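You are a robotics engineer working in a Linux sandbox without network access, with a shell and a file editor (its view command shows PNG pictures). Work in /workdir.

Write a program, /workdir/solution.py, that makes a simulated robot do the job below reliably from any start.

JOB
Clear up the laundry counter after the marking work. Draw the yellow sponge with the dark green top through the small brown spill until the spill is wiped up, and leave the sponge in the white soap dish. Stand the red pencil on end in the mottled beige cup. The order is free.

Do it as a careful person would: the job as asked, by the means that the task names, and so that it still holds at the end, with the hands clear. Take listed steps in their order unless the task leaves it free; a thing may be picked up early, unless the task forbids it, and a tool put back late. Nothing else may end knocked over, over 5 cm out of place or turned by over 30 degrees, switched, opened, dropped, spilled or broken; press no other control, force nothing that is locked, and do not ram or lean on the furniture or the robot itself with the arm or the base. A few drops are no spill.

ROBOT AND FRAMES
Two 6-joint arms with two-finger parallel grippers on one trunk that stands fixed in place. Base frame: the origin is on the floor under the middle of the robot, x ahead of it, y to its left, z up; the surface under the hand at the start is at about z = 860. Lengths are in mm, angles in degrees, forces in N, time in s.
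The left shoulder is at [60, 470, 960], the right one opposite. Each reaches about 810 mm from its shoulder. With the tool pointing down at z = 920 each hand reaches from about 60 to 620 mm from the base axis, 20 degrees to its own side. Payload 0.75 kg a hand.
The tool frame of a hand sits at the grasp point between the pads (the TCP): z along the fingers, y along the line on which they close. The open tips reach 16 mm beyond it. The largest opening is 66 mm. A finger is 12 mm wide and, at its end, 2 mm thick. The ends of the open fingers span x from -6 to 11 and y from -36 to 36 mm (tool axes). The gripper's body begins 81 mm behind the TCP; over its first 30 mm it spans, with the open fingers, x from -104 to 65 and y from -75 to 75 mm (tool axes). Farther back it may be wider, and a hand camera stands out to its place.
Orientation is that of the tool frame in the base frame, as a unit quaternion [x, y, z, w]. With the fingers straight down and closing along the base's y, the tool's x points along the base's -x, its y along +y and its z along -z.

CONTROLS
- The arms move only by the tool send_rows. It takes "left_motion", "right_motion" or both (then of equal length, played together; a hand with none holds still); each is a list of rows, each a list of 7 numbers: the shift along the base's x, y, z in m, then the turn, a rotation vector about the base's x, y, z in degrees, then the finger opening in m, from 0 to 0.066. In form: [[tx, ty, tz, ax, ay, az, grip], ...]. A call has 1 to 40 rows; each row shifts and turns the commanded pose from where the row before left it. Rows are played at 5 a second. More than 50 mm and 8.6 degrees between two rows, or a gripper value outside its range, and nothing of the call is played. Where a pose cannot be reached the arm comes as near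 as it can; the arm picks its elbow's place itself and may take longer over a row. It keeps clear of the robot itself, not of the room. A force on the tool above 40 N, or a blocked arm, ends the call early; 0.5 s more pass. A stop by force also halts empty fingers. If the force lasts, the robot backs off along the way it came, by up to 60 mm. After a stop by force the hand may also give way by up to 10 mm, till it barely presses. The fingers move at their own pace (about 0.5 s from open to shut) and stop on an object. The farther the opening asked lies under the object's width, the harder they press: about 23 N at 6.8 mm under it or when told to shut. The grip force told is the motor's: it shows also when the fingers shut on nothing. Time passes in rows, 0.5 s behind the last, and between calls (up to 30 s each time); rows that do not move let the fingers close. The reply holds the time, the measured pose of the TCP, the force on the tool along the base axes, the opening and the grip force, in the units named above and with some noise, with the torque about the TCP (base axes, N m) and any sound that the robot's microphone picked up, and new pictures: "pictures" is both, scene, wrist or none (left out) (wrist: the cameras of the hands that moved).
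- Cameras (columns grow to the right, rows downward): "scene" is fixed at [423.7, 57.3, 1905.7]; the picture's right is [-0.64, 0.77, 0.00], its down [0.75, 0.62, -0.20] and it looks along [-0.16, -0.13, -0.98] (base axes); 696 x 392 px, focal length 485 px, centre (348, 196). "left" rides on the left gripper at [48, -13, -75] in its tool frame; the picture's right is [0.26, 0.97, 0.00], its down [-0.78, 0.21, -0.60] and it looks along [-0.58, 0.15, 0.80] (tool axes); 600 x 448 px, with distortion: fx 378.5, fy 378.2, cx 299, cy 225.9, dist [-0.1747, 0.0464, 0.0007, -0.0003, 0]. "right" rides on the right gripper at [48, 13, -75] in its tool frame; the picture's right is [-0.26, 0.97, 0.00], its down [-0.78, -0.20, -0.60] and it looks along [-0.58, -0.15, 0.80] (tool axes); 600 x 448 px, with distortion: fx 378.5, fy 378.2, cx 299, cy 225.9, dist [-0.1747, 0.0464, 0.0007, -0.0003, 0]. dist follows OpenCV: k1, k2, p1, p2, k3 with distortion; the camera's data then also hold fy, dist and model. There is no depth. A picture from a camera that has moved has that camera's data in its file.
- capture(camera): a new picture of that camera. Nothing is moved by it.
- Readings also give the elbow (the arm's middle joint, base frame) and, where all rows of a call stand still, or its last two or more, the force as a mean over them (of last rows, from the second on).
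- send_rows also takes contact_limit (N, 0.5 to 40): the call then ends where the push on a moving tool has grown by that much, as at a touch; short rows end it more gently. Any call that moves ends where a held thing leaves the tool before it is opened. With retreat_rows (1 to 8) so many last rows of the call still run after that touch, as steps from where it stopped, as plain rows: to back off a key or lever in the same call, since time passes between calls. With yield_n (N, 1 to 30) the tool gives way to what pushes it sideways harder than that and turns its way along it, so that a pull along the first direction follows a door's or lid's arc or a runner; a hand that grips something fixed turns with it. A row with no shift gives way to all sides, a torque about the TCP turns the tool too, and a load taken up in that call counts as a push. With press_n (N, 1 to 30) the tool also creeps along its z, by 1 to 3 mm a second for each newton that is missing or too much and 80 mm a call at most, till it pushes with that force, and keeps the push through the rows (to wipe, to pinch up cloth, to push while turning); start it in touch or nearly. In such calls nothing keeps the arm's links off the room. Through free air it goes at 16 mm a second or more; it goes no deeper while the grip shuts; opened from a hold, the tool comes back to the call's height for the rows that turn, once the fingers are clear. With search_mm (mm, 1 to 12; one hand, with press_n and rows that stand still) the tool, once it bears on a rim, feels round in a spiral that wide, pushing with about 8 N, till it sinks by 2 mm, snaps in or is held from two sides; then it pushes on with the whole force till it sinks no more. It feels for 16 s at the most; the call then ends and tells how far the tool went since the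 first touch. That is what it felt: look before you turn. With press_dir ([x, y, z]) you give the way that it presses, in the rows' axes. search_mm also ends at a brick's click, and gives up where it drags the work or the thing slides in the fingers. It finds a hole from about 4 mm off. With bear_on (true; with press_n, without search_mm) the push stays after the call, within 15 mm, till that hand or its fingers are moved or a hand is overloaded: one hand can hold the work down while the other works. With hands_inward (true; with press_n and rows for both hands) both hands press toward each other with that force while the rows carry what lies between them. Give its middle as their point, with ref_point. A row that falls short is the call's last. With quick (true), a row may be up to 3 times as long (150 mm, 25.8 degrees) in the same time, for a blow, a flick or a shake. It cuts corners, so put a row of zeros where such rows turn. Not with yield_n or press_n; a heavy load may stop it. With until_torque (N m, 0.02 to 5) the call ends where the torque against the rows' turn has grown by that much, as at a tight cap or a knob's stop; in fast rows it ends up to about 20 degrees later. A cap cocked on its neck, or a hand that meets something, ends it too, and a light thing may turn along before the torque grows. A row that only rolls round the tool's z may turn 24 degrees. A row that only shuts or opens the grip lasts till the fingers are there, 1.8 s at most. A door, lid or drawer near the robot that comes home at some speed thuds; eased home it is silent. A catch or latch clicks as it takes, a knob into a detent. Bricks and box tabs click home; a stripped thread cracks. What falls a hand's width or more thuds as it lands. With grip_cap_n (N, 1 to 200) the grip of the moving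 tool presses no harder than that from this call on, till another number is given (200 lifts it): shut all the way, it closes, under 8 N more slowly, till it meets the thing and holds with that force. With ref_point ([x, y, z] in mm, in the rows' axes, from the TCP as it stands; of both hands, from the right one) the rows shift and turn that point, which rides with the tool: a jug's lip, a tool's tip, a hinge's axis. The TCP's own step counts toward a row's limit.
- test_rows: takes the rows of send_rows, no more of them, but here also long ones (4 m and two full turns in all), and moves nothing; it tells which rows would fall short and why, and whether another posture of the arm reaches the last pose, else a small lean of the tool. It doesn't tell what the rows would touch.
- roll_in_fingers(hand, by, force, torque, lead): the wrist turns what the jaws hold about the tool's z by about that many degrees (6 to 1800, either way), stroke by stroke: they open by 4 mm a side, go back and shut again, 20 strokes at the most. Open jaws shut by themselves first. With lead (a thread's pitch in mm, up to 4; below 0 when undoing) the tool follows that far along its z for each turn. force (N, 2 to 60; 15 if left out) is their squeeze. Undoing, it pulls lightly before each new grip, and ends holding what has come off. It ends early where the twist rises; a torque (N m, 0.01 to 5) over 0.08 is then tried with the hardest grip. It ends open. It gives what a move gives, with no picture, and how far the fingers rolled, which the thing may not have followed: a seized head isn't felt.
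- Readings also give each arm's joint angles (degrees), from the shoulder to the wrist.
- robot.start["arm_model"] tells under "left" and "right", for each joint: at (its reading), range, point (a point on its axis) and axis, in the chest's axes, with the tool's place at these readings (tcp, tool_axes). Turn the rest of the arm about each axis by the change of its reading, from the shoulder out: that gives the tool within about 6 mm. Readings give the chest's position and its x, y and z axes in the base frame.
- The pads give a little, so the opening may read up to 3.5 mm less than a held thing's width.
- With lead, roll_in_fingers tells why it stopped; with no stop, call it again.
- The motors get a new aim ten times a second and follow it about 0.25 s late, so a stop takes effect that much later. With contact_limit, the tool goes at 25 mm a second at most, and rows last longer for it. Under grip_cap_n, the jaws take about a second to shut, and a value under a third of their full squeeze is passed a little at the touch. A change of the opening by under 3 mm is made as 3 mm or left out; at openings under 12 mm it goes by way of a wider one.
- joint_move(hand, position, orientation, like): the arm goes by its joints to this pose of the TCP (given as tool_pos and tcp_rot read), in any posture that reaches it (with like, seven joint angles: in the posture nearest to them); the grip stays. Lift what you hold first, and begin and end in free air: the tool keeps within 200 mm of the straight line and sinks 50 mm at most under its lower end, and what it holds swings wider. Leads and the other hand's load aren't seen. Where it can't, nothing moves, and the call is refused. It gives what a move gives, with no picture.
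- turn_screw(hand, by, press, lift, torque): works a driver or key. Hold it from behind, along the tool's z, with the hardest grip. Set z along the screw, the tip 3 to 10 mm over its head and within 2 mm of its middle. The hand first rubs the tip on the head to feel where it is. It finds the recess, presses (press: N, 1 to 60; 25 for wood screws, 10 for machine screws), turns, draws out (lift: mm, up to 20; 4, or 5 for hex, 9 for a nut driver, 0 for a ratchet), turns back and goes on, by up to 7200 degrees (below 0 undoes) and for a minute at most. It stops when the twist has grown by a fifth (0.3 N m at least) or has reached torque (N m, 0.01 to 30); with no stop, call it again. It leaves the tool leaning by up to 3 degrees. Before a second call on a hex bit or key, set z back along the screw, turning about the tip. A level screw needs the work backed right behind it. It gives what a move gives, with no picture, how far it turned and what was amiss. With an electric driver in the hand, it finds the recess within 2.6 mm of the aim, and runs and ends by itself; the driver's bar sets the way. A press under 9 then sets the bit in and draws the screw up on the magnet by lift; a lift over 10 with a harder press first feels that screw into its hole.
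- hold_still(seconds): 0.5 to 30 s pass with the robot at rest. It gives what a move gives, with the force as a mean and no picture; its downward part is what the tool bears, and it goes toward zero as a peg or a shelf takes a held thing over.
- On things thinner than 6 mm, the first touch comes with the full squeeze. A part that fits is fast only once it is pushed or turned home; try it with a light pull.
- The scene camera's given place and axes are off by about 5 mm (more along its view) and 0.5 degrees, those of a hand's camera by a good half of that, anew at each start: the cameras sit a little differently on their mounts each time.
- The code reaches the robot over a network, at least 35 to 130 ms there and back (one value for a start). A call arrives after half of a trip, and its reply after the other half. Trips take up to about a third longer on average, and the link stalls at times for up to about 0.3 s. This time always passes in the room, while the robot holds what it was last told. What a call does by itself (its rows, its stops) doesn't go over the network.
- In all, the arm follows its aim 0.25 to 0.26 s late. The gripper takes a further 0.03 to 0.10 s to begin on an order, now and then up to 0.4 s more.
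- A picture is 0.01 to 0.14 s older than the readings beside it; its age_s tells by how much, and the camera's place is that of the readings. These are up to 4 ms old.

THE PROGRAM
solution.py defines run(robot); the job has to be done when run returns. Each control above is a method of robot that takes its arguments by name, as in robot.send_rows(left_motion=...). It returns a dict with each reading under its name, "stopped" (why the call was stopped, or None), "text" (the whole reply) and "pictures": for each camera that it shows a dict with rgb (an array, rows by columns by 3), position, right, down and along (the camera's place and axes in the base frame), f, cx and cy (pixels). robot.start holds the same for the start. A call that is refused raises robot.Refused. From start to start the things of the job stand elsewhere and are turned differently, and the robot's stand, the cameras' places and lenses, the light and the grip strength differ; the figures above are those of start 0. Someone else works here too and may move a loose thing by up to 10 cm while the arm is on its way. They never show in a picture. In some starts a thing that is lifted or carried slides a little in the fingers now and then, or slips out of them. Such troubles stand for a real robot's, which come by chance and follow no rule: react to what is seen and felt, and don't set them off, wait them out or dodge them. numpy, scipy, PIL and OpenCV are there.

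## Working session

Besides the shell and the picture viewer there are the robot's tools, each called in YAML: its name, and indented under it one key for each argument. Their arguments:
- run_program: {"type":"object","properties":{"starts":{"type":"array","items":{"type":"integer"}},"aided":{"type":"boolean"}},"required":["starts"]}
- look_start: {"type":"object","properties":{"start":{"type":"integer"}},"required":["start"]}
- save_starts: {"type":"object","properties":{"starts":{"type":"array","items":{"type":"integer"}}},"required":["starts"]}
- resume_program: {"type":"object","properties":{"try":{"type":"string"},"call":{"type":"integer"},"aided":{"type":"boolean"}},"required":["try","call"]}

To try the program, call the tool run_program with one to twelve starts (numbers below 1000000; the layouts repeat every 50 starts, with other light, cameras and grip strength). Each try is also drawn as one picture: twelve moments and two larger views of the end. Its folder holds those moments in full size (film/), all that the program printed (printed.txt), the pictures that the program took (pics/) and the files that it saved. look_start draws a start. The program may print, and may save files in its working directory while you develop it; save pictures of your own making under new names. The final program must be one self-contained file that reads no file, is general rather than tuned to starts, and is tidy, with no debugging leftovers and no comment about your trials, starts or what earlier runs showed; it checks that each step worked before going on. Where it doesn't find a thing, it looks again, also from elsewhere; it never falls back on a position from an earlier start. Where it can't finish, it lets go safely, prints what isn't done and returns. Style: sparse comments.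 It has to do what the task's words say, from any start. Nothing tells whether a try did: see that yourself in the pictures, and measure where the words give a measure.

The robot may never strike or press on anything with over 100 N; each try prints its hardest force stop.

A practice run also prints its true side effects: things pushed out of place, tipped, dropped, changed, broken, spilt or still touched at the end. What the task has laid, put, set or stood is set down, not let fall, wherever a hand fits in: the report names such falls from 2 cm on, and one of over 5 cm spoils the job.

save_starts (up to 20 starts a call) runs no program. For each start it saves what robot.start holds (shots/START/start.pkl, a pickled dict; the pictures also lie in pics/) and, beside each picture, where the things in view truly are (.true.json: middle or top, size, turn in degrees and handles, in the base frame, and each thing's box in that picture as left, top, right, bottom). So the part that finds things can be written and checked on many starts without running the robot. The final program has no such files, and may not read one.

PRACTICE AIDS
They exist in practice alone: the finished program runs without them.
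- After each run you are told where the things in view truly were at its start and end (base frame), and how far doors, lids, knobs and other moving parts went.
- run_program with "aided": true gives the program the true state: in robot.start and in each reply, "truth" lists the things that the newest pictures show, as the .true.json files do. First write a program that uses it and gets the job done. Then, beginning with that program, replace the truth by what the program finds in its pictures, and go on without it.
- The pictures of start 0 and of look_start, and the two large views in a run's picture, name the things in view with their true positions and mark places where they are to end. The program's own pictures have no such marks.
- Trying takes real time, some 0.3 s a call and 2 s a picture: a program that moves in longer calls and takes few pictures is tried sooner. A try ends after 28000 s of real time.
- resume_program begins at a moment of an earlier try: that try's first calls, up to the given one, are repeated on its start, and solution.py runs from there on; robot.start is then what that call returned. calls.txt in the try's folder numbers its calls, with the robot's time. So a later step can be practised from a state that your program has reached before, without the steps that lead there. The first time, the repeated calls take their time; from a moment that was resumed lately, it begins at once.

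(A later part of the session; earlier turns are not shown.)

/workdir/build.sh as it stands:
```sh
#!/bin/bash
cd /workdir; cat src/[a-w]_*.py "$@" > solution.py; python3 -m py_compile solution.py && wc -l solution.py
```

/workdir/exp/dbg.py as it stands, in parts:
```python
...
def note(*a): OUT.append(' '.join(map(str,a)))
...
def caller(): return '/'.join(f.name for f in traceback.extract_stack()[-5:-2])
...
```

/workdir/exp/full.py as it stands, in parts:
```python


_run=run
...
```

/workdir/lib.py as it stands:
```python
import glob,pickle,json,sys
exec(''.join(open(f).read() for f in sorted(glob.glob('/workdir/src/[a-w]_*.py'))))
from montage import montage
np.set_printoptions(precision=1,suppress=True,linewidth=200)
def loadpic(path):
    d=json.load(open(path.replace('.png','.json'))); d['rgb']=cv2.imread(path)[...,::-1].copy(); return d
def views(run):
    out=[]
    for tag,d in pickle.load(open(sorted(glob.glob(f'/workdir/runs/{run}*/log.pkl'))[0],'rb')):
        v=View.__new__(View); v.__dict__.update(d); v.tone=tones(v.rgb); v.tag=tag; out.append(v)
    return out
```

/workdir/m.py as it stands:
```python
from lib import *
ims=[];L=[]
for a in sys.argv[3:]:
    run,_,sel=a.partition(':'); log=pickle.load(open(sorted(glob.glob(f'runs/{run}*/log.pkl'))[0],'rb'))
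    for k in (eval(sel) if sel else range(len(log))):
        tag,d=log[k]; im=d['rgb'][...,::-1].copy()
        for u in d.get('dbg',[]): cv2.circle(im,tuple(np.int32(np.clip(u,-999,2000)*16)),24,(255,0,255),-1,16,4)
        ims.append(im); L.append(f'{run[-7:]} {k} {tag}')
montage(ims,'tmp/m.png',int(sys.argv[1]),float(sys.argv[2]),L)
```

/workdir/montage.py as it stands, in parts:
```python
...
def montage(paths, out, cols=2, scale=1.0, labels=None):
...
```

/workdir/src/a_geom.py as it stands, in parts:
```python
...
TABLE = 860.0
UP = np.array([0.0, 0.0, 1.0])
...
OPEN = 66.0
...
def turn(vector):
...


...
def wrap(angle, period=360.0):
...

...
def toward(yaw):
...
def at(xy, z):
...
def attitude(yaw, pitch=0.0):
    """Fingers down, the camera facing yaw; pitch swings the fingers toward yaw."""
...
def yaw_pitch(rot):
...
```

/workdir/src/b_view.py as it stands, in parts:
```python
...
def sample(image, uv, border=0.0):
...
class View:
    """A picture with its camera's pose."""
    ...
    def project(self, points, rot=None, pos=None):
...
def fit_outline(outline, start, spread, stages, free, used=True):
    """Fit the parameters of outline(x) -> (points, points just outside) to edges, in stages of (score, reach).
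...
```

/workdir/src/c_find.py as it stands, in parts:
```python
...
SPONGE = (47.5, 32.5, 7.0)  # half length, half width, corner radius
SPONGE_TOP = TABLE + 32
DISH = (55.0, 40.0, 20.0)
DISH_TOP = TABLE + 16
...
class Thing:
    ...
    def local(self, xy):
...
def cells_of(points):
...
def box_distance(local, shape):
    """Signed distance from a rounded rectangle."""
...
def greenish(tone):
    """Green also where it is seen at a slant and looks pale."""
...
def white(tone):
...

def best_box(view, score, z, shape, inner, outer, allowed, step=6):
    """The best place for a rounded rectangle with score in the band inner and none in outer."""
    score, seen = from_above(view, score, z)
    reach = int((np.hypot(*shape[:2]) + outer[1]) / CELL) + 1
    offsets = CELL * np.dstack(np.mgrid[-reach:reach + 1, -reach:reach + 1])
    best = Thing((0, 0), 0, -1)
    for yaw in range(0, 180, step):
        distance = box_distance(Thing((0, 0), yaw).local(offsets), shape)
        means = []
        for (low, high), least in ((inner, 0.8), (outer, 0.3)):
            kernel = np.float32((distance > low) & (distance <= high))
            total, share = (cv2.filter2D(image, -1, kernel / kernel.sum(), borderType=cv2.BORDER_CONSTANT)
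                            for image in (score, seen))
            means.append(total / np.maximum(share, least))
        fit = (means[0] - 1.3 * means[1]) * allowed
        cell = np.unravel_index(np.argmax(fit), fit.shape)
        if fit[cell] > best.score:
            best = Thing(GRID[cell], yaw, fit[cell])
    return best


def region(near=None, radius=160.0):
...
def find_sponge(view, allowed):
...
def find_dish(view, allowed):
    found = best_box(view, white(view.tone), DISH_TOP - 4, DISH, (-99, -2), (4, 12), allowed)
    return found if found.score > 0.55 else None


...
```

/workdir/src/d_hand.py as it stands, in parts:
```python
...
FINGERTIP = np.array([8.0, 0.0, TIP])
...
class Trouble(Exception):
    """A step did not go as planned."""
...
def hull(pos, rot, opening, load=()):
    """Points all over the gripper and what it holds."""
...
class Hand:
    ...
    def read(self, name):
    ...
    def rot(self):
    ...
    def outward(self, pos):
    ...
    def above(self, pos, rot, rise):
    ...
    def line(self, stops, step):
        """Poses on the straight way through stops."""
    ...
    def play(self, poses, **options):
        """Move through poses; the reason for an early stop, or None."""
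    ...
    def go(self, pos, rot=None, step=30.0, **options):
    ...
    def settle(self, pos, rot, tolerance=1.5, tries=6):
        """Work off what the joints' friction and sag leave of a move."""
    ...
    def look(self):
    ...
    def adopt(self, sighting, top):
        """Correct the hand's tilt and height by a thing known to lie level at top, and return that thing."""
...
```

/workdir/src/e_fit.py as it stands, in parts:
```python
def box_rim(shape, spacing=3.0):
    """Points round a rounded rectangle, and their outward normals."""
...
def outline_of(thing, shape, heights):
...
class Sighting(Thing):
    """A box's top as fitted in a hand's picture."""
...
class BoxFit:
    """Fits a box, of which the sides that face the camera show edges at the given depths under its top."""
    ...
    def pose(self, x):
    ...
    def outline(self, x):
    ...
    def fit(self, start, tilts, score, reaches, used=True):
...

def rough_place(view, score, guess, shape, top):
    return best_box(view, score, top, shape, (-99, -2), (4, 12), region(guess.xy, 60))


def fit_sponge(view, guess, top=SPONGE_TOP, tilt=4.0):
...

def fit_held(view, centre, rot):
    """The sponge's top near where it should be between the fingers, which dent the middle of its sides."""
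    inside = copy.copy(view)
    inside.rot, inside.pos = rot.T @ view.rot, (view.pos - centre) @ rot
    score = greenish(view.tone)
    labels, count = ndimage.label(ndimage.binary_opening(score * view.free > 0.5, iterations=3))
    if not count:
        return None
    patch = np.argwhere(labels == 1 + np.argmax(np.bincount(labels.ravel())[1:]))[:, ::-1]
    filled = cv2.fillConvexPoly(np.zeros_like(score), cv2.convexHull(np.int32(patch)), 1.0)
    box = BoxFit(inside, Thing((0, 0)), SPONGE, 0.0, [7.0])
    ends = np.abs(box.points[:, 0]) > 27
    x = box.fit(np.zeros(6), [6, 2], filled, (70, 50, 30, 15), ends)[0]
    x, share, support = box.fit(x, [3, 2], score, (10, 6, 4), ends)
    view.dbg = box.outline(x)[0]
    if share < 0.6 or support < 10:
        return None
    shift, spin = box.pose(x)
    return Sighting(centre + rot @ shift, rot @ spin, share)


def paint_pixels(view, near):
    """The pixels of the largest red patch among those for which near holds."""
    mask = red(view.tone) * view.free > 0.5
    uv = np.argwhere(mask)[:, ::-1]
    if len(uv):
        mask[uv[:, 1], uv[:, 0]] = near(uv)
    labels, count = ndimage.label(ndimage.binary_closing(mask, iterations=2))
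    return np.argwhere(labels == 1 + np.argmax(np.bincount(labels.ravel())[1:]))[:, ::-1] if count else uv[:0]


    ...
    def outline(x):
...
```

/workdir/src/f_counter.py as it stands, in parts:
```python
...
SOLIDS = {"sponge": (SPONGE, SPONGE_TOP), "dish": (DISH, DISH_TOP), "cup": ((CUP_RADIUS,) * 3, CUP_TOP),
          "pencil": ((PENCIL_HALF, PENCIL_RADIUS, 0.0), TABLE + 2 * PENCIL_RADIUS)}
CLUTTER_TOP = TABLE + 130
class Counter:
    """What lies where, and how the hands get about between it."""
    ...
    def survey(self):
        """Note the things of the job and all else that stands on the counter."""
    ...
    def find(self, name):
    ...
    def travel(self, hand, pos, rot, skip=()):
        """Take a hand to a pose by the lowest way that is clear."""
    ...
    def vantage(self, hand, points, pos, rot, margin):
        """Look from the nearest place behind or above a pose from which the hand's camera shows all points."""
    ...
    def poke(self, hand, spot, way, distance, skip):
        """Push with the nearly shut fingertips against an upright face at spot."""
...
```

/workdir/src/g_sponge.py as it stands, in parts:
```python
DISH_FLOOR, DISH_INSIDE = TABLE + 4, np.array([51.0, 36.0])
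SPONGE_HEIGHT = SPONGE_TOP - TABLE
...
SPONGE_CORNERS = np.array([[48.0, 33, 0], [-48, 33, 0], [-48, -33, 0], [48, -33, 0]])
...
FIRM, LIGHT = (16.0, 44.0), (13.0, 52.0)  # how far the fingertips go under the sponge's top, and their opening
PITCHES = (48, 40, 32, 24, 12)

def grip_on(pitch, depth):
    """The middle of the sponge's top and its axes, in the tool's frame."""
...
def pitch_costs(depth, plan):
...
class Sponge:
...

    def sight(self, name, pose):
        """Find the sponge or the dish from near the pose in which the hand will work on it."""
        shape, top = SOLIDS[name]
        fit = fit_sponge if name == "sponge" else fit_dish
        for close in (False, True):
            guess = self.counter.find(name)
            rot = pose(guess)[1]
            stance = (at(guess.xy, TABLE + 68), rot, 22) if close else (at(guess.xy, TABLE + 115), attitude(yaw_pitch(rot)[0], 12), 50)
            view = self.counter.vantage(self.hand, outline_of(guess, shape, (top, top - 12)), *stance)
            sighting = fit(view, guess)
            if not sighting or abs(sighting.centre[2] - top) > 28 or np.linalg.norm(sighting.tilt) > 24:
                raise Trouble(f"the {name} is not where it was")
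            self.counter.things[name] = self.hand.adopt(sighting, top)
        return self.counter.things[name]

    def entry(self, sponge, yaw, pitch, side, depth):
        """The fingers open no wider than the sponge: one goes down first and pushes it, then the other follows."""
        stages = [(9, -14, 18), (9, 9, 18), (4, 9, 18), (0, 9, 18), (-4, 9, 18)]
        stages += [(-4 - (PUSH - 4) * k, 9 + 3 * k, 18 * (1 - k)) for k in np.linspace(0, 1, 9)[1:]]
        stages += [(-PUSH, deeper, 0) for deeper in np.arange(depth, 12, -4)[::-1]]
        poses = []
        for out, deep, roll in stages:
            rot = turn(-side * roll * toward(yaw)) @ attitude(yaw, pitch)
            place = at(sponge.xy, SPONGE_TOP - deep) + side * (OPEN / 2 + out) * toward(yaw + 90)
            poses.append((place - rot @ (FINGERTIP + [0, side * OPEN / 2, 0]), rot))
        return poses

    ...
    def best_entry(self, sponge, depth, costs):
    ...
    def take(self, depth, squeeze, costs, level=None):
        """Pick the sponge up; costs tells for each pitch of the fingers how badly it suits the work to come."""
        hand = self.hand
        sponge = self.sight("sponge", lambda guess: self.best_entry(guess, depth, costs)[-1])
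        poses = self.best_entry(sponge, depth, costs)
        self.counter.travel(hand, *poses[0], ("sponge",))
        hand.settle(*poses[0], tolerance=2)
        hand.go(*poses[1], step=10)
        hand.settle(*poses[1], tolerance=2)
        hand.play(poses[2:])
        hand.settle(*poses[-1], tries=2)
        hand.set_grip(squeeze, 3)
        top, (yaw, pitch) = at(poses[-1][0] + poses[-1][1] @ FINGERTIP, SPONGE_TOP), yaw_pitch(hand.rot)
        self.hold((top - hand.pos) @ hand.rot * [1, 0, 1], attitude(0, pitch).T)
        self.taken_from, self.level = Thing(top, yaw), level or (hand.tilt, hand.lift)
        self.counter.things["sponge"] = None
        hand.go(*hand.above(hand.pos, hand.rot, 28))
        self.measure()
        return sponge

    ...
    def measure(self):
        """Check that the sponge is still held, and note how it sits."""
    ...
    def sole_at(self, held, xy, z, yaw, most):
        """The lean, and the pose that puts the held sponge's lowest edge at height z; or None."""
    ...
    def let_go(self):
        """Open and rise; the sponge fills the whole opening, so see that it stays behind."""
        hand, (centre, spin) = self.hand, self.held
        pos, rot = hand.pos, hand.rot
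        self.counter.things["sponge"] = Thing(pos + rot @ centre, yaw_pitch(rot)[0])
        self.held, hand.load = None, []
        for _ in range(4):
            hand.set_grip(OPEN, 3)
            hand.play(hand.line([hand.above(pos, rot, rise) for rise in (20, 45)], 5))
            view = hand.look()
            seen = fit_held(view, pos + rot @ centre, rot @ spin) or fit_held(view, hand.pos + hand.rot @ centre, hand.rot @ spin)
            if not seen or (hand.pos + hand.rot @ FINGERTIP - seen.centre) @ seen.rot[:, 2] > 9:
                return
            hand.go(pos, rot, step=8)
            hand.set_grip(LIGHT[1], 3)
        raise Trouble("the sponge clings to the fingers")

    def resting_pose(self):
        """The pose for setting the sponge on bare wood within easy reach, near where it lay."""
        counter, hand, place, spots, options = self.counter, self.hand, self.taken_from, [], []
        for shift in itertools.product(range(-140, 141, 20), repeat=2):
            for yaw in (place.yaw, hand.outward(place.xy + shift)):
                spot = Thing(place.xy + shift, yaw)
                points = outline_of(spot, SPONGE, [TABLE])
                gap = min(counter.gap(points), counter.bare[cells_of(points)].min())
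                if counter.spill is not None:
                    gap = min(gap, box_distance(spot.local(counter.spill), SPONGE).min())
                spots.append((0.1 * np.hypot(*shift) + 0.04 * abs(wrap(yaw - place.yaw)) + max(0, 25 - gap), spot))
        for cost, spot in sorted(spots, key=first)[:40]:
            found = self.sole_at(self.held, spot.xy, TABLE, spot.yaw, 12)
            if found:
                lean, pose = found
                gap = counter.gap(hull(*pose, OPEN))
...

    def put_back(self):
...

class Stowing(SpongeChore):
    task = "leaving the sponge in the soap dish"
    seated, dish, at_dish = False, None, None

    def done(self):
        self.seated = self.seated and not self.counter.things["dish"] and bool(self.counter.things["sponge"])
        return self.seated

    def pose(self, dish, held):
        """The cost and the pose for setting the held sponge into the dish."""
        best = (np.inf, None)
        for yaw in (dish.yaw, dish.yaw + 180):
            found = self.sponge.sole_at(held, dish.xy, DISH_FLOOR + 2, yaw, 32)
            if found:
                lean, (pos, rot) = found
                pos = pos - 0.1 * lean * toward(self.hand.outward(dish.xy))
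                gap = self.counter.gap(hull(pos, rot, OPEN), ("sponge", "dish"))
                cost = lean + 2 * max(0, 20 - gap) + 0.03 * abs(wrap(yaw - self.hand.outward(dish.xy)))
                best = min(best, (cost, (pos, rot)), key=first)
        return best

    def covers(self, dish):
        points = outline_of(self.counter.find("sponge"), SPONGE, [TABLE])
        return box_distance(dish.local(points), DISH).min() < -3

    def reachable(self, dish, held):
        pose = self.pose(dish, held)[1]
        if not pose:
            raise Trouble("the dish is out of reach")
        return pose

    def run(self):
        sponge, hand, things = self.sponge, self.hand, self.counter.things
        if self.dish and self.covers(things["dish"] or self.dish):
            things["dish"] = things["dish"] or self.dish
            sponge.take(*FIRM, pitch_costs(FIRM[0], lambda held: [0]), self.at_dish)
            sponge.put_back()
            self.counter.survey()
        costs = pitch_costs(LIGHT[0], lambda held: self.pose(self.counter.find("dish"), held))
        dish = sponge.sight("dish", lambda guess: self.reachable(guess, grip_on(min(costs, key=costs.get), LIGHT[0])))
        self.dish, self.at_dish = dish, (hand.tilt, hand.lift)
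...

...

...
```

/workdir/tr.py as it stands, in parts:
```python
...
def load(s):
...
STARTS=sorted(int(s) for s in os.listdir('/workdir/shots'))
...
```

View /workdir/tmp/a.png

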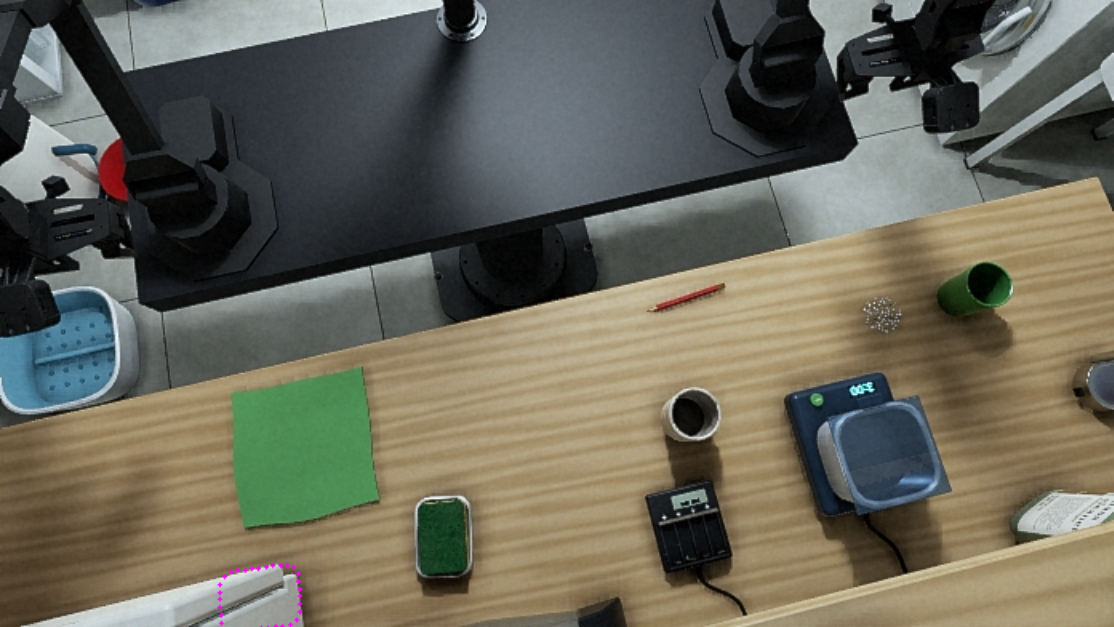

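View /workdir/runs/022_start7/film.png

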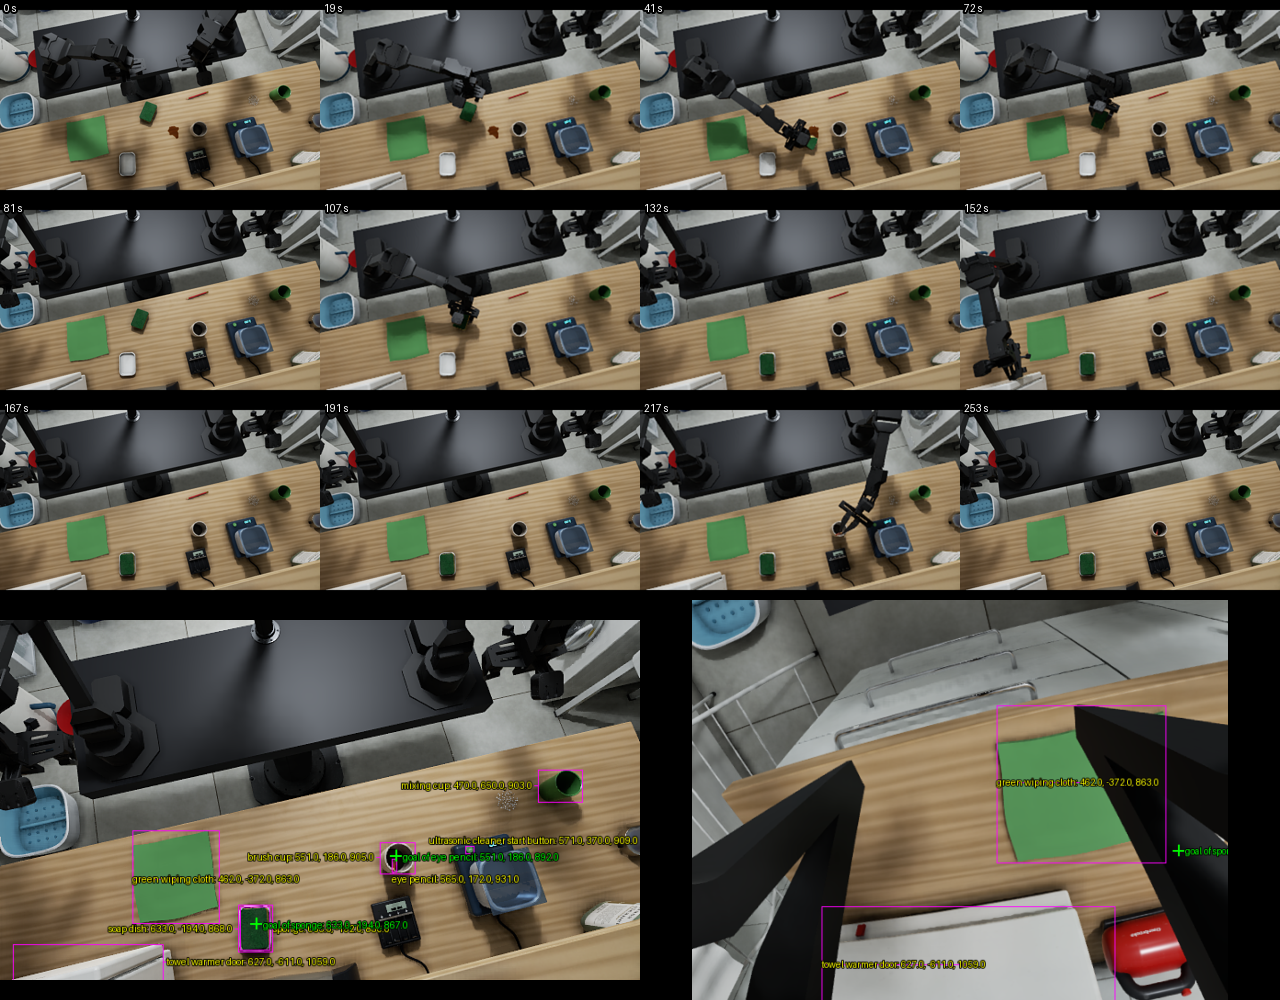

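```bash
cd /workdir && python3 m.py 3 0.7 "022_start7:[7,8,10,17,18,19]" && sed -n 1,27p runs/022_start7/notes.txt | cut -c1-200; grep -n "held" runs/022_start24/notes.txt | cut -c1-120
```

```text
0 call 2 attempt/g/get_ready left [ 305.6  331.4 1138.4] [0. 0.] 65.9 0.1
1 call 4 attempt/g/get_ready left [ 225.7  469.4 1131.7] [0. 1.] 65.9 0.1
2 call 6 attempt/g/get_ready right [ 293.9 -276.8 1141.3] [-0.  0.] 65.9 0.0
3 call 8 attempt/g/get_ready right [ 228.4 -470.8 1133.8] [-0.  1.] 65.9 0.0
4 call 9 scene
>> Wiping done call 9
   done -> False
>> Wiping run call 9
>> Sponge take call 9
5 call 11 take/sight/vantage right [349.7 -11.6 964.1] [-36.  13.] 65.9 0.1
     fit_sponge {'yaw': np.float64(145.19), 'score': np.float64(1.0), 'centre': array([401.7, -31.6, 886.6]), 'tilt': array([ 1.3,  0.5, -0. ])}
6 call 13 take/sight/vantage right [344.5  -0.4 928.8] [-34.  49.] 65.9 0.0
     fit_sponge {'yaw': np.float64(145.38), 'score': np.float64(1.0), 'centre': array([404. , -36.6, 888.6]), 'tilt': array([-1.3,  0.8, -0. ])}
   !! 20 [] stopped in row 2 (right hand): the held thing left the tool; the commanded pose is now the measured one
7 call 22 g/take/measure right [408.4 -19.3 925.8] [-35.  48.] 44.5 5.8
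     fit_held None
   !! 25 [] stopped in row 4 (right hand): the held thing left the tool; the commanded pose is now the measured one
8 call 27 g/run/measure right [571.2  22.3 923.2] [49. 48.] 45.2 5.3
     fit_held None
   !! 32 [] stopped in row 8 (right hand): the held thing left the tool; the commanded pose is now the measured one
9 call 34 g/run/measure right [547.4  61.2 924.8] [63. 56.] 45.2 5.1
     fit_held None
>> Sponge put_back call 34
>> Sponge let_go call 37
10 call 40 put_back/g/let_go right [426.5 -83.5 932.2] [-35.  48.] 65.9 0.1
     held shift [-0.3 -0.8 -1.5] [1.5 0.3 2.1] 1.0
11 call 42 scene
14:   !! 23 [] stopped in row 2 (right hand): the held thing left the tool; the commanded pose is now the measured one
16:     fit_held None
18:     fit_held None
20:     fit_held None
24:     held shift [ 0.2 -0.8 -2. ] [-0.2 -0.2 -4.4] 1.0
42:     fit_held None
44:     fit_held None
47:     held shift [ 89.3 -58.2 -94.8] [-7.9 -6.8  7.9] 0.83
```

View /workdir/tmp/m.png

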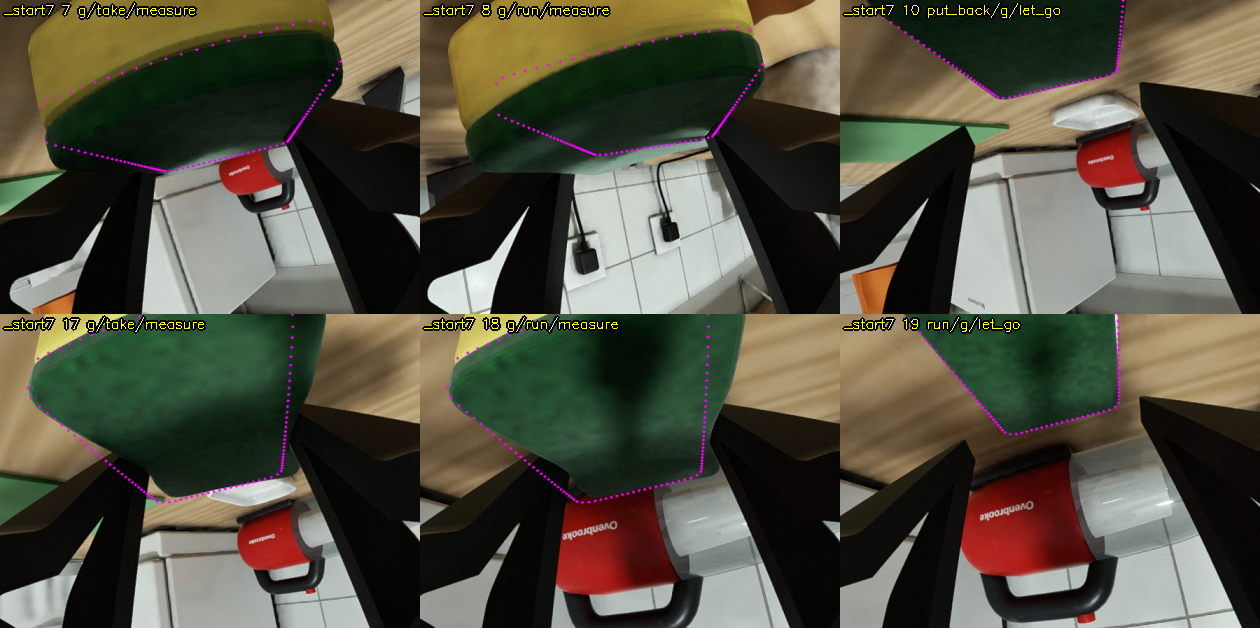

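```bash
cd /workdir && cat > h1.py <<'E'
from lib import *
ims=[];L=[]
v=views(sys.argv[1])[int(sys.argv[2])]; pos,R=v.tool
c,r=grip_on(int(sys.argv[3]),int(sys.argv[4])); centre,rot=pos+R@c,R@r
inside = copy.copy(v)
inside.rot, inside.pos = rot.T @ v.rot, (v.pos - centre) @ rot
score = greenish(v.tone)
labels, count = ndimage.label(ndimage.binary_opening(score * v.free > 0.5, iterations=3))
patch = np.argwhere(labels == 1 + np.argmax(np.bincount(labels.ravel())[1:]))[:, ::-1]
filled = cv2.fillConvexPoly(np.zeros_like(score), cv2.convexHull(np.int32(patch)), 1.0)
box = BoxFit(inside, Thing((0, 0)), SPONGE, 0.0, [7.0])
ends = np.abs(box.points[:, 0]) > 27
def show(img,x,t):
    im=np.uint8(np.dstack([img*255,img*255,v.free*120]))
    for u,e in zip(box.outline(x)[0],ends): cv2.circle(im,tuple(np.int32(np.clip(u,-999,2000))),2,(255,0,255) if e else (0,160,255),-1)
    ims.append(im);L.append(t); print(t,x)
x=np.zeros(6); show(score,x,'0')
for k,re in enumerate([(70,),(70,50),(70,50,30,15)]):
    x,sh,su=box.fit(np.zeros(6),[6,2],filled,re,ends); show(filled,x,f'{re} {sh:.2f} {su:.0f}')
x,sh,su=box.fit(x,[3,2],score,(10,6,4),ends); show(score,x,f'{sh:.2f} {su:.0f}')
montage(ims,'tmp/m.png',3,0.7,L)
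E
python3 h1.py 022_start7 18 32 13
```

```text
0 [0. 0. 0. 0. 0. 0.]
(70,) 0.55 16 [-1.4 -0.6 -2.3  0.3  3.7  3.1]
(70, 50) 0.59 16 [-2.6 -0.5 -0.3 -0.9 -1.5  1.4]
(70, 50, 30, 15) 0.64 17 [-2.6 -0.4 -0.6 -2.3 -3.2  1.2]
0.45 13 [ 2.2 -6.7 -4.9 -4.  -2.2 -1.3]
```

View /workdir/tmp/m.png

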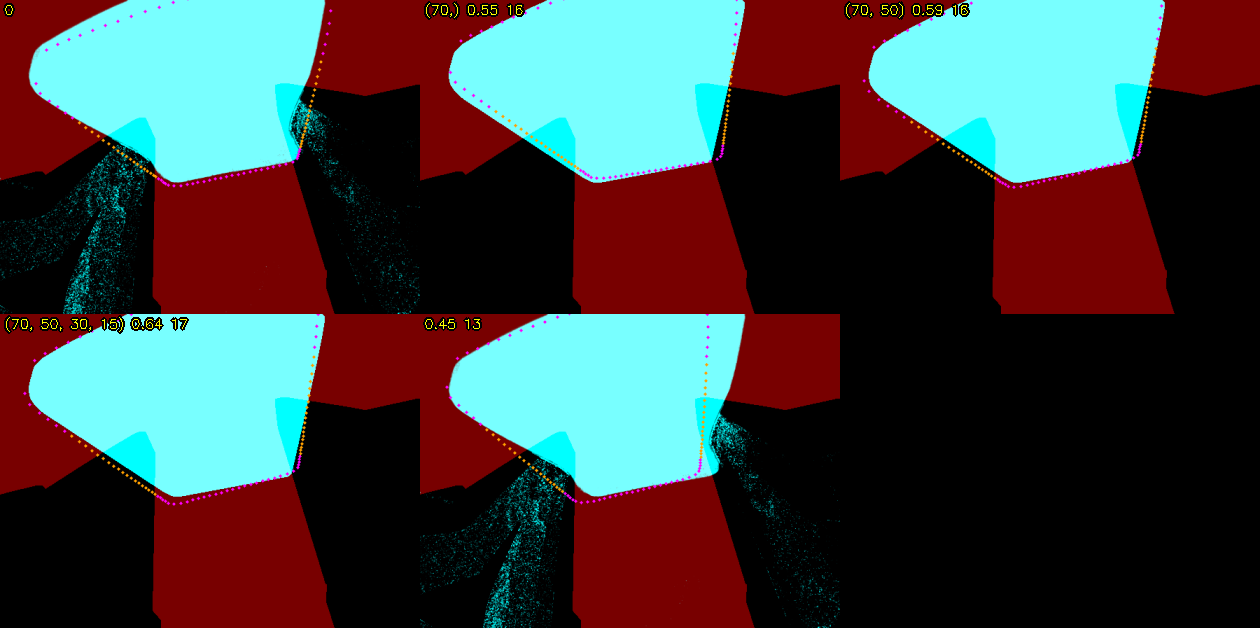

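```bash
cd /workdir && python3 - <<'E'
def sub(f,a,b):
    s=open(f).read(); assert s.count(a)==1,(f,a,s.count(a)); open(f,'w').write(s.replace(a,b))
s=open('src/e_fit.py').read()
i=s.index('def fit_held'); j=s.index('def paint_pixels')
s=s[:i]+'''def fit_held(view, centre, rot, spread=(5, 0.6, 2, 2, 0.6, 1)):
    """The sponge's top near where it should be between the fingers, which dent the middle of its sides."""
    inside = copy.copy(view)
    inside.rot, inside.pos = rot.T @ view.rot, (view.pos - centre) @ rot
    score = greenish(view.tone)
    patch = largest_patch(ndimage.binary_opening(score * view.free > 0.5, iterations=3))
    if not len(patch):
        return None
    filled = cv2.fillConvexPoly(np.zeros_like(score), cv2.convexHull(np.int32(patch)), 1.0)
    box = BoxFit(inside, Thing((0, 0)), SPONGE, 0.0, [7.0])
    stages = [(filled, reach) for reach in (70, 50, 30, 15)] + [(score, reach) for reach in (10, 6, 4)]
    x, share, support = fit_outline(box.outline, np.zeros(6), spread, stages, view.free, np.abs(box.points[:, 0]) > 27)
    view.dbg = box.outline(x)[0]; view.raw = x, share, support
    if share < 0.6 or support < 10:
        return None
    shift, spin = box.pose(x)
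    return Sighting(centre + rot @ shift, rot @ spin, share)


'''+s[j:]
open('src/e_fit.py','w').write(s)
sub('src/e_fit.py','''    labels, count = ndimage.label(ndimage.binary_closing(mask, iterations=2))
    return np.argwhere(labels == 1 + np.argmax(np.bincount(labels.ravel())[1:]))[:, ::-1] if count else uv[:0]
''','''    return largest_patch(ndimage.binary_closing(mask, iterations=2))
''')
sub('src/e_fit.py','''def rough_place(''','''def largest_patch(mask):
    labels = ndimage.label(mask)[0]
    return np.argwhere(labels == 1 + np.argmax(np.bincount(labels.ravel(), minlength=2)[1:]))[:, ::-1]


def rough_place(''')
E
cat > h2.py <<'E'
from lib import *
import os
ims=[];L=[]
for run in sorted(os.listdir('runs')):
    if not any(run.startswith(a) for a in sys.argv[1:]) or not os.path.exists(f'runs/{run}/log.pkl'): continue
    held=None
    for k,v in enumerate(views(run)):
        if not v.tag.endswith('measure'): continue
        pos,R=v.tool
        if 'take' in v.tag:
            p=min(PITCHES,key=lambda q:abs(q-yaw_pitch(R)[1])); w=[l for l in open(f'runs/{run}/notes.txt') if l.startswith(f'{k} call')][0].split()[-2]
            held=grip_on(p,16 if float(w)<48 else 13)
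        r=fit_held(v,pos+R@held[0],R@held[1]); x,sh,su=v.raw
        print(run,k,p,w,x,round(sh,2),round(su))
        im=v.rgb[...,::-1].copy()
        for u in v.dbg: cv2.circle(im,tuple(np.int32(np.clip(u,-999,2000))),2,(255,0,255),-1)
        ims.append(im[:300]); L.append(f'{run} {k} p{p} {sh:.2f}')
montage(ims,'tmp/m.png',3,0.7,L)
E
python3 h2.py 022
```

```text
022_start0 7 32 45.4 [-0.5  0.7 -1.6 -0.6 -0.2 -0.6] 0.66 17
022_start0 8 32 45.4 [-0.5  0.7 -1.3 -1.2 -0.1 -0.5] 0.73 19
022_start0 9 32 45.4 [-0.5  0.7 -1.3 -1.2 -0.2 -0.4] 0.67 17
022_start0 17 32 53.2 [-1.2  0.1 -0.6 -0.4 -0.2 -1. ] 0.93 26
022_start0 18 32 53.2 [-1.3  0.6 -0.3 -0.5 -0.5  0.3] 0.73 19
022_start24 7 40 43.5 [-6.2  0.2 -2.7  0.3  0.  -0.3] 0.63 13
022_start24 8 40 43.5 [-6.  -0.5 -3.1 -0.5  0.   0.5] 0.56 10
022_start24 9 40 43.5 [-6.3  0.4 -2.5  0.4 -0.   0.1] 0.56 12
022_start24 17 48 51.3 [ 1.2  0.7 -2.5 -0.3 -0.2 -0.9] 0.27 6
022_start24 18 48 51.3 [-5.2  0.2  0.5  0.3  0.  -0. ] 0.29 5
022_start7 7 48 44.5 [-1.1 -0.  -2.5 -2.2  0.   0.3] 0.34 9
022_start7 8 48 44.5 [-0.5  0.  -3.9 -0.3 -0.1 -0.2] 0.17 4
022_start7 9 48 44.5 [ 0.3  0.1 -4.1 -0.2 -0.1  0.3] 0.13 3
022_start7 17 32 51.1 [-2.3 -0.4 -1.2 -0.   0.3  1.1] 0.68 18
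022_start7 18 32 51.1 [-2.  -0.7 -1.2 -0.   0.4  0.8] 0.64 17
```

View /workdir/tmp/m.png

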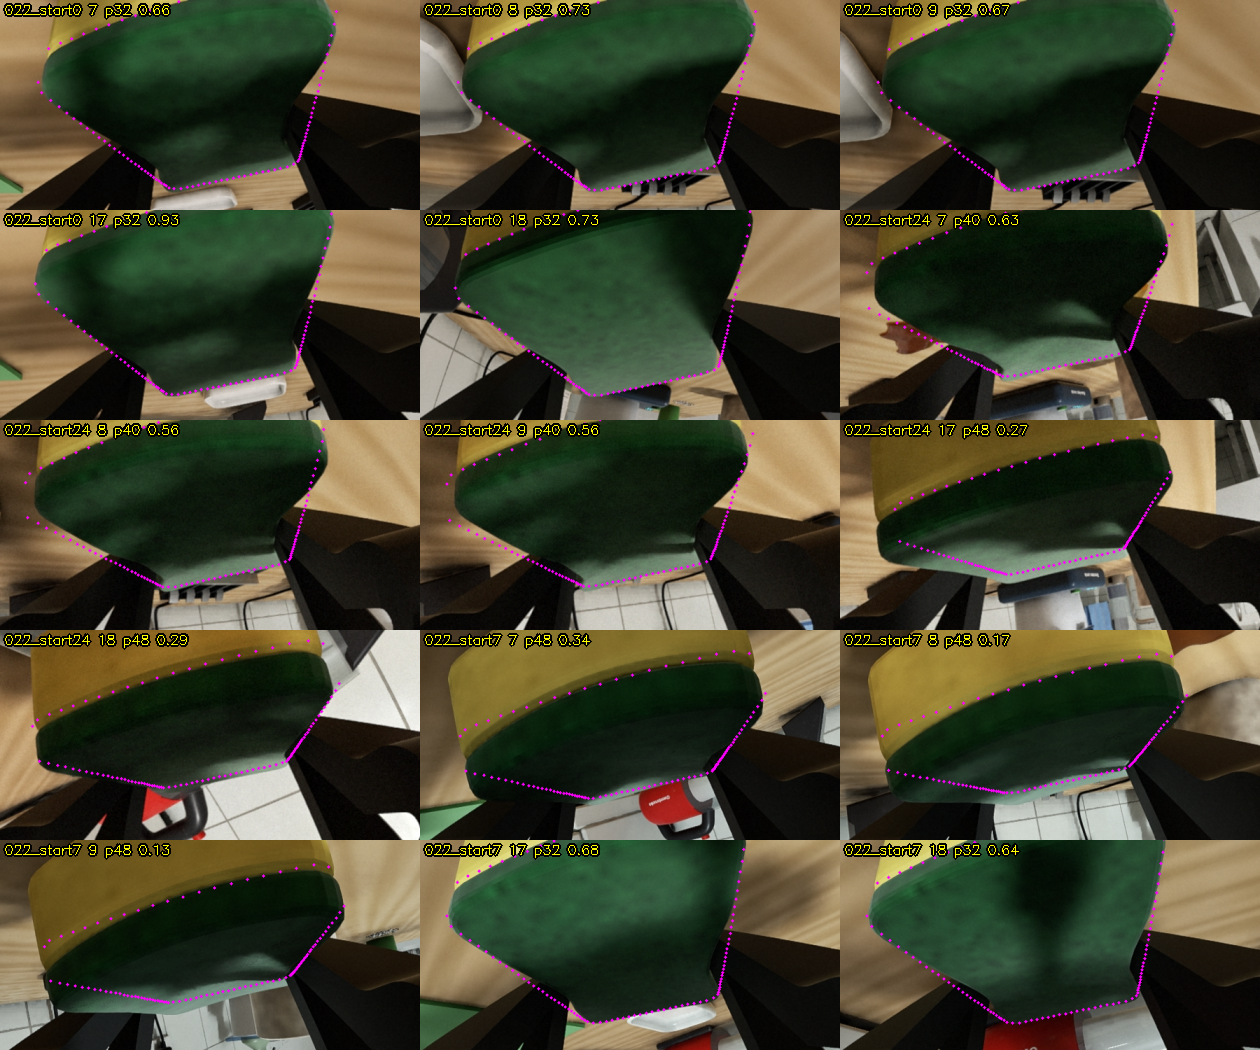

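```bash
cd /workdir && python3 - <<'E'
def sub(f,a,b):
    s=open(f).read(); assert s.count(a)==1,(f,a,s.count(a)); open(f,'w').write(s.replace(a,b))
def between(f,a,b,new):
    s=open(f).read(); i=s.index(a); j=s.index(b,i) if b else len(s); open(f,'w').write(s[:i]+new+s[j:])
sub('src/e_fit.py','share < 0.6 or support < 10','share < 0.5 or support < 10')
sub('src/c_find.py','''        fit = (means[0] - 1.3 * means[1]) * allowed
''','''        fit = (means[0] - 1.3 * means[1] - 1.5 * np.maximum(in_view - share, 0)) * allowed
''')
sub('src/c_find.py','allowed, step=6):','allowed, step=6, in_view=0.0):')
sub('src/c_find.py','''DISH_TOP - 4, DISH, (-99, -2), (4, 12), allowed)''','''DISH_TOP - 4, DISH, (-99, -2), (4, 12), allowed, in_view=0.85)''')
sub('src/e_fit.py','''def paint_pixels(''','''def rim_shows(view, sponge):
    """Whether the dish's rim is seen round the sponge."""
    points, normals = box_rim(DISH)
    bands = [at(sponge.xy, DISH_TOP) + np.c_[points + out * normals, np.zeros(len(points))] @ turn([0, 0, sponge.yaw]).T
             for out in range(-8, 7, 2)]
    return (sample(white(view.tone), view.project(np.array(bands))).max(0) > 0.4).mean() > 0.35


def paint_pixels(''')
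sub('src/g_sponge.py','PITCHES = (48, 40, 32, 24, 12)','PITCHES = (48, 40, 32, 24)')
between('src/g_sponge.py','    def sight(self','    def entry(self','''    def glance(self, name, height, rot, margin):
        """Fit the sponge or the dish in one picture, and level the hand by it."""
        (shape, top), guess = SOLIDS[name], self.counter.things[name]
        view = self.counter.vantage(self.hand, outline_of(guess, shape, (top, top - 12)), at(guess.xy, height), rot, margin)
        sighting = (fit_sponge if name == "sponge" else fit_dish)(view, guess)
        if not sighting or abs(sighting.centre[2] - top) > 28 or np.linalg.norm(sighting.tilt) > 24:
            raise Trouble(f"the {name} is not where it was")
        self.counter.things[name] = self.hand.adopt(sighting, top)
        return self.counter.things[name]

    def sight(self, name, pose):
        """Look from above, and then from near the pose in which the hand will work; the thing and the first look."""
        hand = self.hand
        far = self.glance(name, TABLE + 115, attitude(yaw_pitch(pose(self.counter.find(name))[1])[0], 12), 50)
        overview = far, (hand.pos, hand.rot), (hand.tilt, hand.lift)
        near = self.glance(name, TABLE + 68, pose(far)[1], 22)
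        if np.linalg.norm(near.xy - far.xy) > 16 or abs(wrap(near.yaw - far.yaw, 180)) > 10:
            raise Trouble(f"the {name} has been moved")
        return near, overview

''')
sub('src/g_sponge.py','''lambda guess: self.best_entry(guess, depth, costs)[-1])
''','''lambda guess: self.best_entry(guess, depth, costs)[-1])[0]
''')
between('src/g_sponge.py','            hand.play(hand.line([hand.above(pos, rot, rise) for rise in (20, 45)], 5))','            hand.go(pos, rot, step=8)','''            hand.play(hand.line([hand.above(pos, rot, rise) for rise in (20, 48)], 5))
            if not self.clings(hand.look(), pos + rot @ centre, rot @ spin):
                return
''')
sub('src/g_sponge.py','''    def resting_pose(self):''','''    def clings(self, view, centre, rot):
        """Whether green shows between the fingertips that is not the sponge lying where it was let go."""
        lying = fit_held(view, centre, rot, (8, 8, 5, 3, 3, 5))
        if lying and lying.score > 0.75 and np.linalg.norm(lying.centre - centre) < 14:
            return False
        between = self.hand.pos + (FINGERTIP + np.linspace(-15, 15, 15)[:, None] * [0, 1, 0]) @ self.hand.rot.T
        return sample(greenish(view.tone), view.project(between + 10 * UP)[None]).mean() > 0.6

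    def resting_pose(self):''')
between('src/g_sponge.py','class Stowing',None,'''class Stowing(SpongeChore):
    task = "leaving the sponge in the soap dish"
    seated, dish, level = False, None, None

    def done(self):
        sponge = self.counter.things["sponge"]
        self.seated = self.seated and bool(sponge) and rim_shows(self.counter.view, sponge)
        return self.seated

    def pose(self, dish, held, usual=None):
        """The cost and the pose for setting the held sponge into the dish, with a heading near usual if given."""
        best = (np.inf, None)
        for yaw in (dish.yaw, dish.yaw + 180):
            found = self.sponge.sole_at(held, dish.xy, DISH_FLOOR + 2, yaw, 32)
            if found:
                lean, (pos, rot) = found
                pos = pos - 0.1 * lean * toward(self.hand.outward(dish.xy))
                gap = self.counter.gap(hull(pos, rot, OPEN), ("sponge", "dish"))
                cost = lean + 2 * max(0, 20 - gap) + 0.03 * abs(wrap(yaw - self.hand.outward(dish.xy)))
                best = min(best, (cost + (usual is not None and 0.2 * abs(wrap(yaw - usual))), (pos, rot)), key=first)
        return best

    def reachable(self, *arguments):
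        pose = self.pose(*arguments)[1]
        if not pose:
            raise Trouble("the dish is out of reach")
        return pose

    def uncover(self):
        """Take the sponge off a dish that it has missed."""
        things, sponge = self.counter.things, self.sponge
        dish = things["dish"] or self.dish
        if box_distance(dish.local(outline_of(self.counter.find("sponge"), SPONGE, [TABLE])), DISH).min() < -3:
            things["dish"] = dish
            sponge.take(*FIRM, pitch_costs(FIRM[0], lambda held: [0]), self.level)
            sponge.put_back()
            self.counter.survey()

    def run(self):
        sponge, hand = self.sponge, self.hand
        if self.dish:
            self.uncover()
        costs = pitch_costs(LIGHT[0], lambda held: self.pose(self.counter.find("dish"), held))
        likely = grip_on(min(costs, key=costs.get), LIGHT[0])
        dish, overview = sponge.sight("dish", lambda guess: self.reachable(guess, likely))
        self.dish, self.level, yaw = dish, (hand.tilt, hand.lift), yaw_pitch(hand.rot)[0]
        sponge.take(*LIGHT, pitch_costs(LIGHT[0], lambda held: self.pose(dish, held, yaw)))
        hand.tilt, hand.lift = self.level
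        self.counter.travel(hand, *hand.above(*self.reachable(dish, sponge.held, yaw), 30))
        sponge.measure()
        pose = self.reachable(dish, sponge.held, yaw)
        hand.settle(*hand.above(*pose, 15), tolerance=1.2)
        hand.go(*pose, step=5)
        hand.settle(*pose, tries=2)
        sponge.let_go()
        self.seat(*overview)
        self.seated = True

    def seat(self, dish, post, level):
        """From where the empty dish was seen, see that the sponge lies flat in it; push it off the rim if not."""
        self.hand.tilt, self.hand.lift = level
        for _ in range(6):
            self.counter.travel(self.hand, *post)
            seen = fit_sponge(self.hand.look(), dish, SPONGE_TOP + 8, 10.0)
            if not seen or np.linalg.norm(seen.xy - dish.xy) > 40:
                break
            self.counter.things["sponge"] = seen
            tops = seen.centre + SPONGE_CORNERS @ seen.rot.T
            if tops[:, 2].max() < DISH_FLOOR + SPONGE_HEIGHT + 6.5:
                return
            self.nudge(dish, tops - SPONGE_HEIGHT * seen.rot[:, 2])
        raise Trouble("the sponge does not lie in the dish")

    def nudge(self, dish, corners):
        sides = []
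        for k in range(4):
            out = toward(dish.yaw + 90 * k)
            pair = corners[np.argsort(corners @ out)[2:]]
            over = (pair - at(dish.xy, 0)) @ out - DISH_INSIDE[k % 2]
            sides.append(((pair[:, 2] + 0.6 * np.clip(over, -4, 12)).mean(), k, out, pair, over))
        _, _, out, pair, over = max(sides)
        spot = pair.mean(0) + np.clip((over[0] - over[1]) / 12, -0.3, 0.3) * (pair[0] - pair[1])
        self.counter.poke(self.hand, at(spot, DISH_TOP + 9), -out, max(over.max(), 0) + 8, ("sponge", "dish"))
''')
E
cat >> exp/dbg.py <<'E'
_play=Hand.play
def _pl(self,poses,**k):
    C=_C[0] if _C else None
    if C is not None:
        pts=[hull(*p,self.grip,self.load) for p in poses]
        w=min(C.walls[cells_of(p)].min() for p in pts); c=min(np.maximum(C.clutter[cells_of(p)],p[:,2]-CLUTTER_TOP).min() for p in pts)
        if min(w,c)<8: note('   ROOM',caller(),self.side,'walls %.0f clutter %.0f'%(w,c))
    return _play(self,poses,**k)
Hand.play=_pl
_C=[]
_init=Counter.__init__
def _i(self,r): _init(self,r); _C.append(self)
Counter.__init__=_i
E
cat > s5.py <<'E'
from lib import *
from tr import *
for r in ('022_start0','022_start7','022_start24'):
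    for k,v in enumerate(views(r)):
        if v.tag=='scene' and k in(12,21,22):
            sp=find_sponge(v,region()); d=find_dish(v,region())
            points, normals = box_rim(DISH)
            bands = [at(sp.xy, DISH_TOP) + np.c_[points + out * normals, np.zeros(len(points))] @ turn([0, 0, sp.yaw]).T for out in range(-8, 7, 2)]
            print(r,k,sp.xy,d and (d.xy,round(d.score,2)),(sample(white(v.tone), v.project(np.array(bands))).max(0) > 0.4).mean().round(2))
o=[]
for s in STARTS:
    d,T=load(s); v=View(d['pictures']['scene']); f=find_dish(v,region())
    o.append(f"{s}:{f.score:.2f}/{np.linalg.norm(f.xy-T['soap dish']['centre'][:2]):.0f}" if f else f"{s}:None")
print(' '.join(o))
E
python3 s5.py
```

```text
022_start0 12 [ 356. -266.] (array([ 608., -242.]), 0.97) 0.0
022_start0 21 [ 638. -200.] None 0.51
022_start0 22 [ 638. -200.] None 0.5
022_start7 12 [438. -90.] (array([ 640., -198.]), 0.99) 0.0
022_start7 21 [ 642. -196.] None 0.99
022_start7 22 [ 642. -196.] None 0.99
022_start24 12 [414. -16.] (array([ 666., -132.]), 0.99) 0.17
022_start24 21 [ 668. -132.] None 0.81
022_start24 22 [ 668. -132.] None 0.82
0:0.98/6 1:0.98/17 2:0.97/12 3:0.99/8 4:0.98/7 5:0.98/6 6:0.98/9 7:0.96/8 8:0.95/11 9:0.99/10 10:0.99/4 11:0.96/4 12:0.97/5 13:0.99/2 14:0.99/6 15:0.99/12 16:0.99/3 17:0.98/16 18:1.00/4 19:0.98/6 20:0.99/9 21:0.99/5 22:0.99/6 23:0.99/6 24:0.98/6 25:0.99/6 26:0.99/11 27:0.99/2 28:0.99/4 29:0.99/2 30:0.99/10 31:0.97/12 32:0.99/13 33:0.97/3 34:0.99/5 35:0.99/16 36:0.99/4 37:0.99/4 38:0.99/4 39:0.99/5
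```

```bash
cd /workdir && ./build.sh exp/dbg.py exp/full.py && cat > ev.py <<'E'
"""summary of runs: troubles, rooms, last lines"""
import sys,glob,re
for r in sorted(glob.glob(f'runs/{sys.argv[1]}*')):
    L=open(r+'/notes.txt').read().split('\n')
    print('==',r)
    for i,l in enumerate(L):
        if 'ROOM' in l or 'TROUBLE' in l or 'None' in l and 'fit_held' not in l or 'nudge' in l: print('  ',i,l[:150])
        if 'seat' in l and 'right' in l: print('  ',i,re.sub(r'np.float64|array','',L[i+1])[:150])
E
```

```text
1713 solution.py
```

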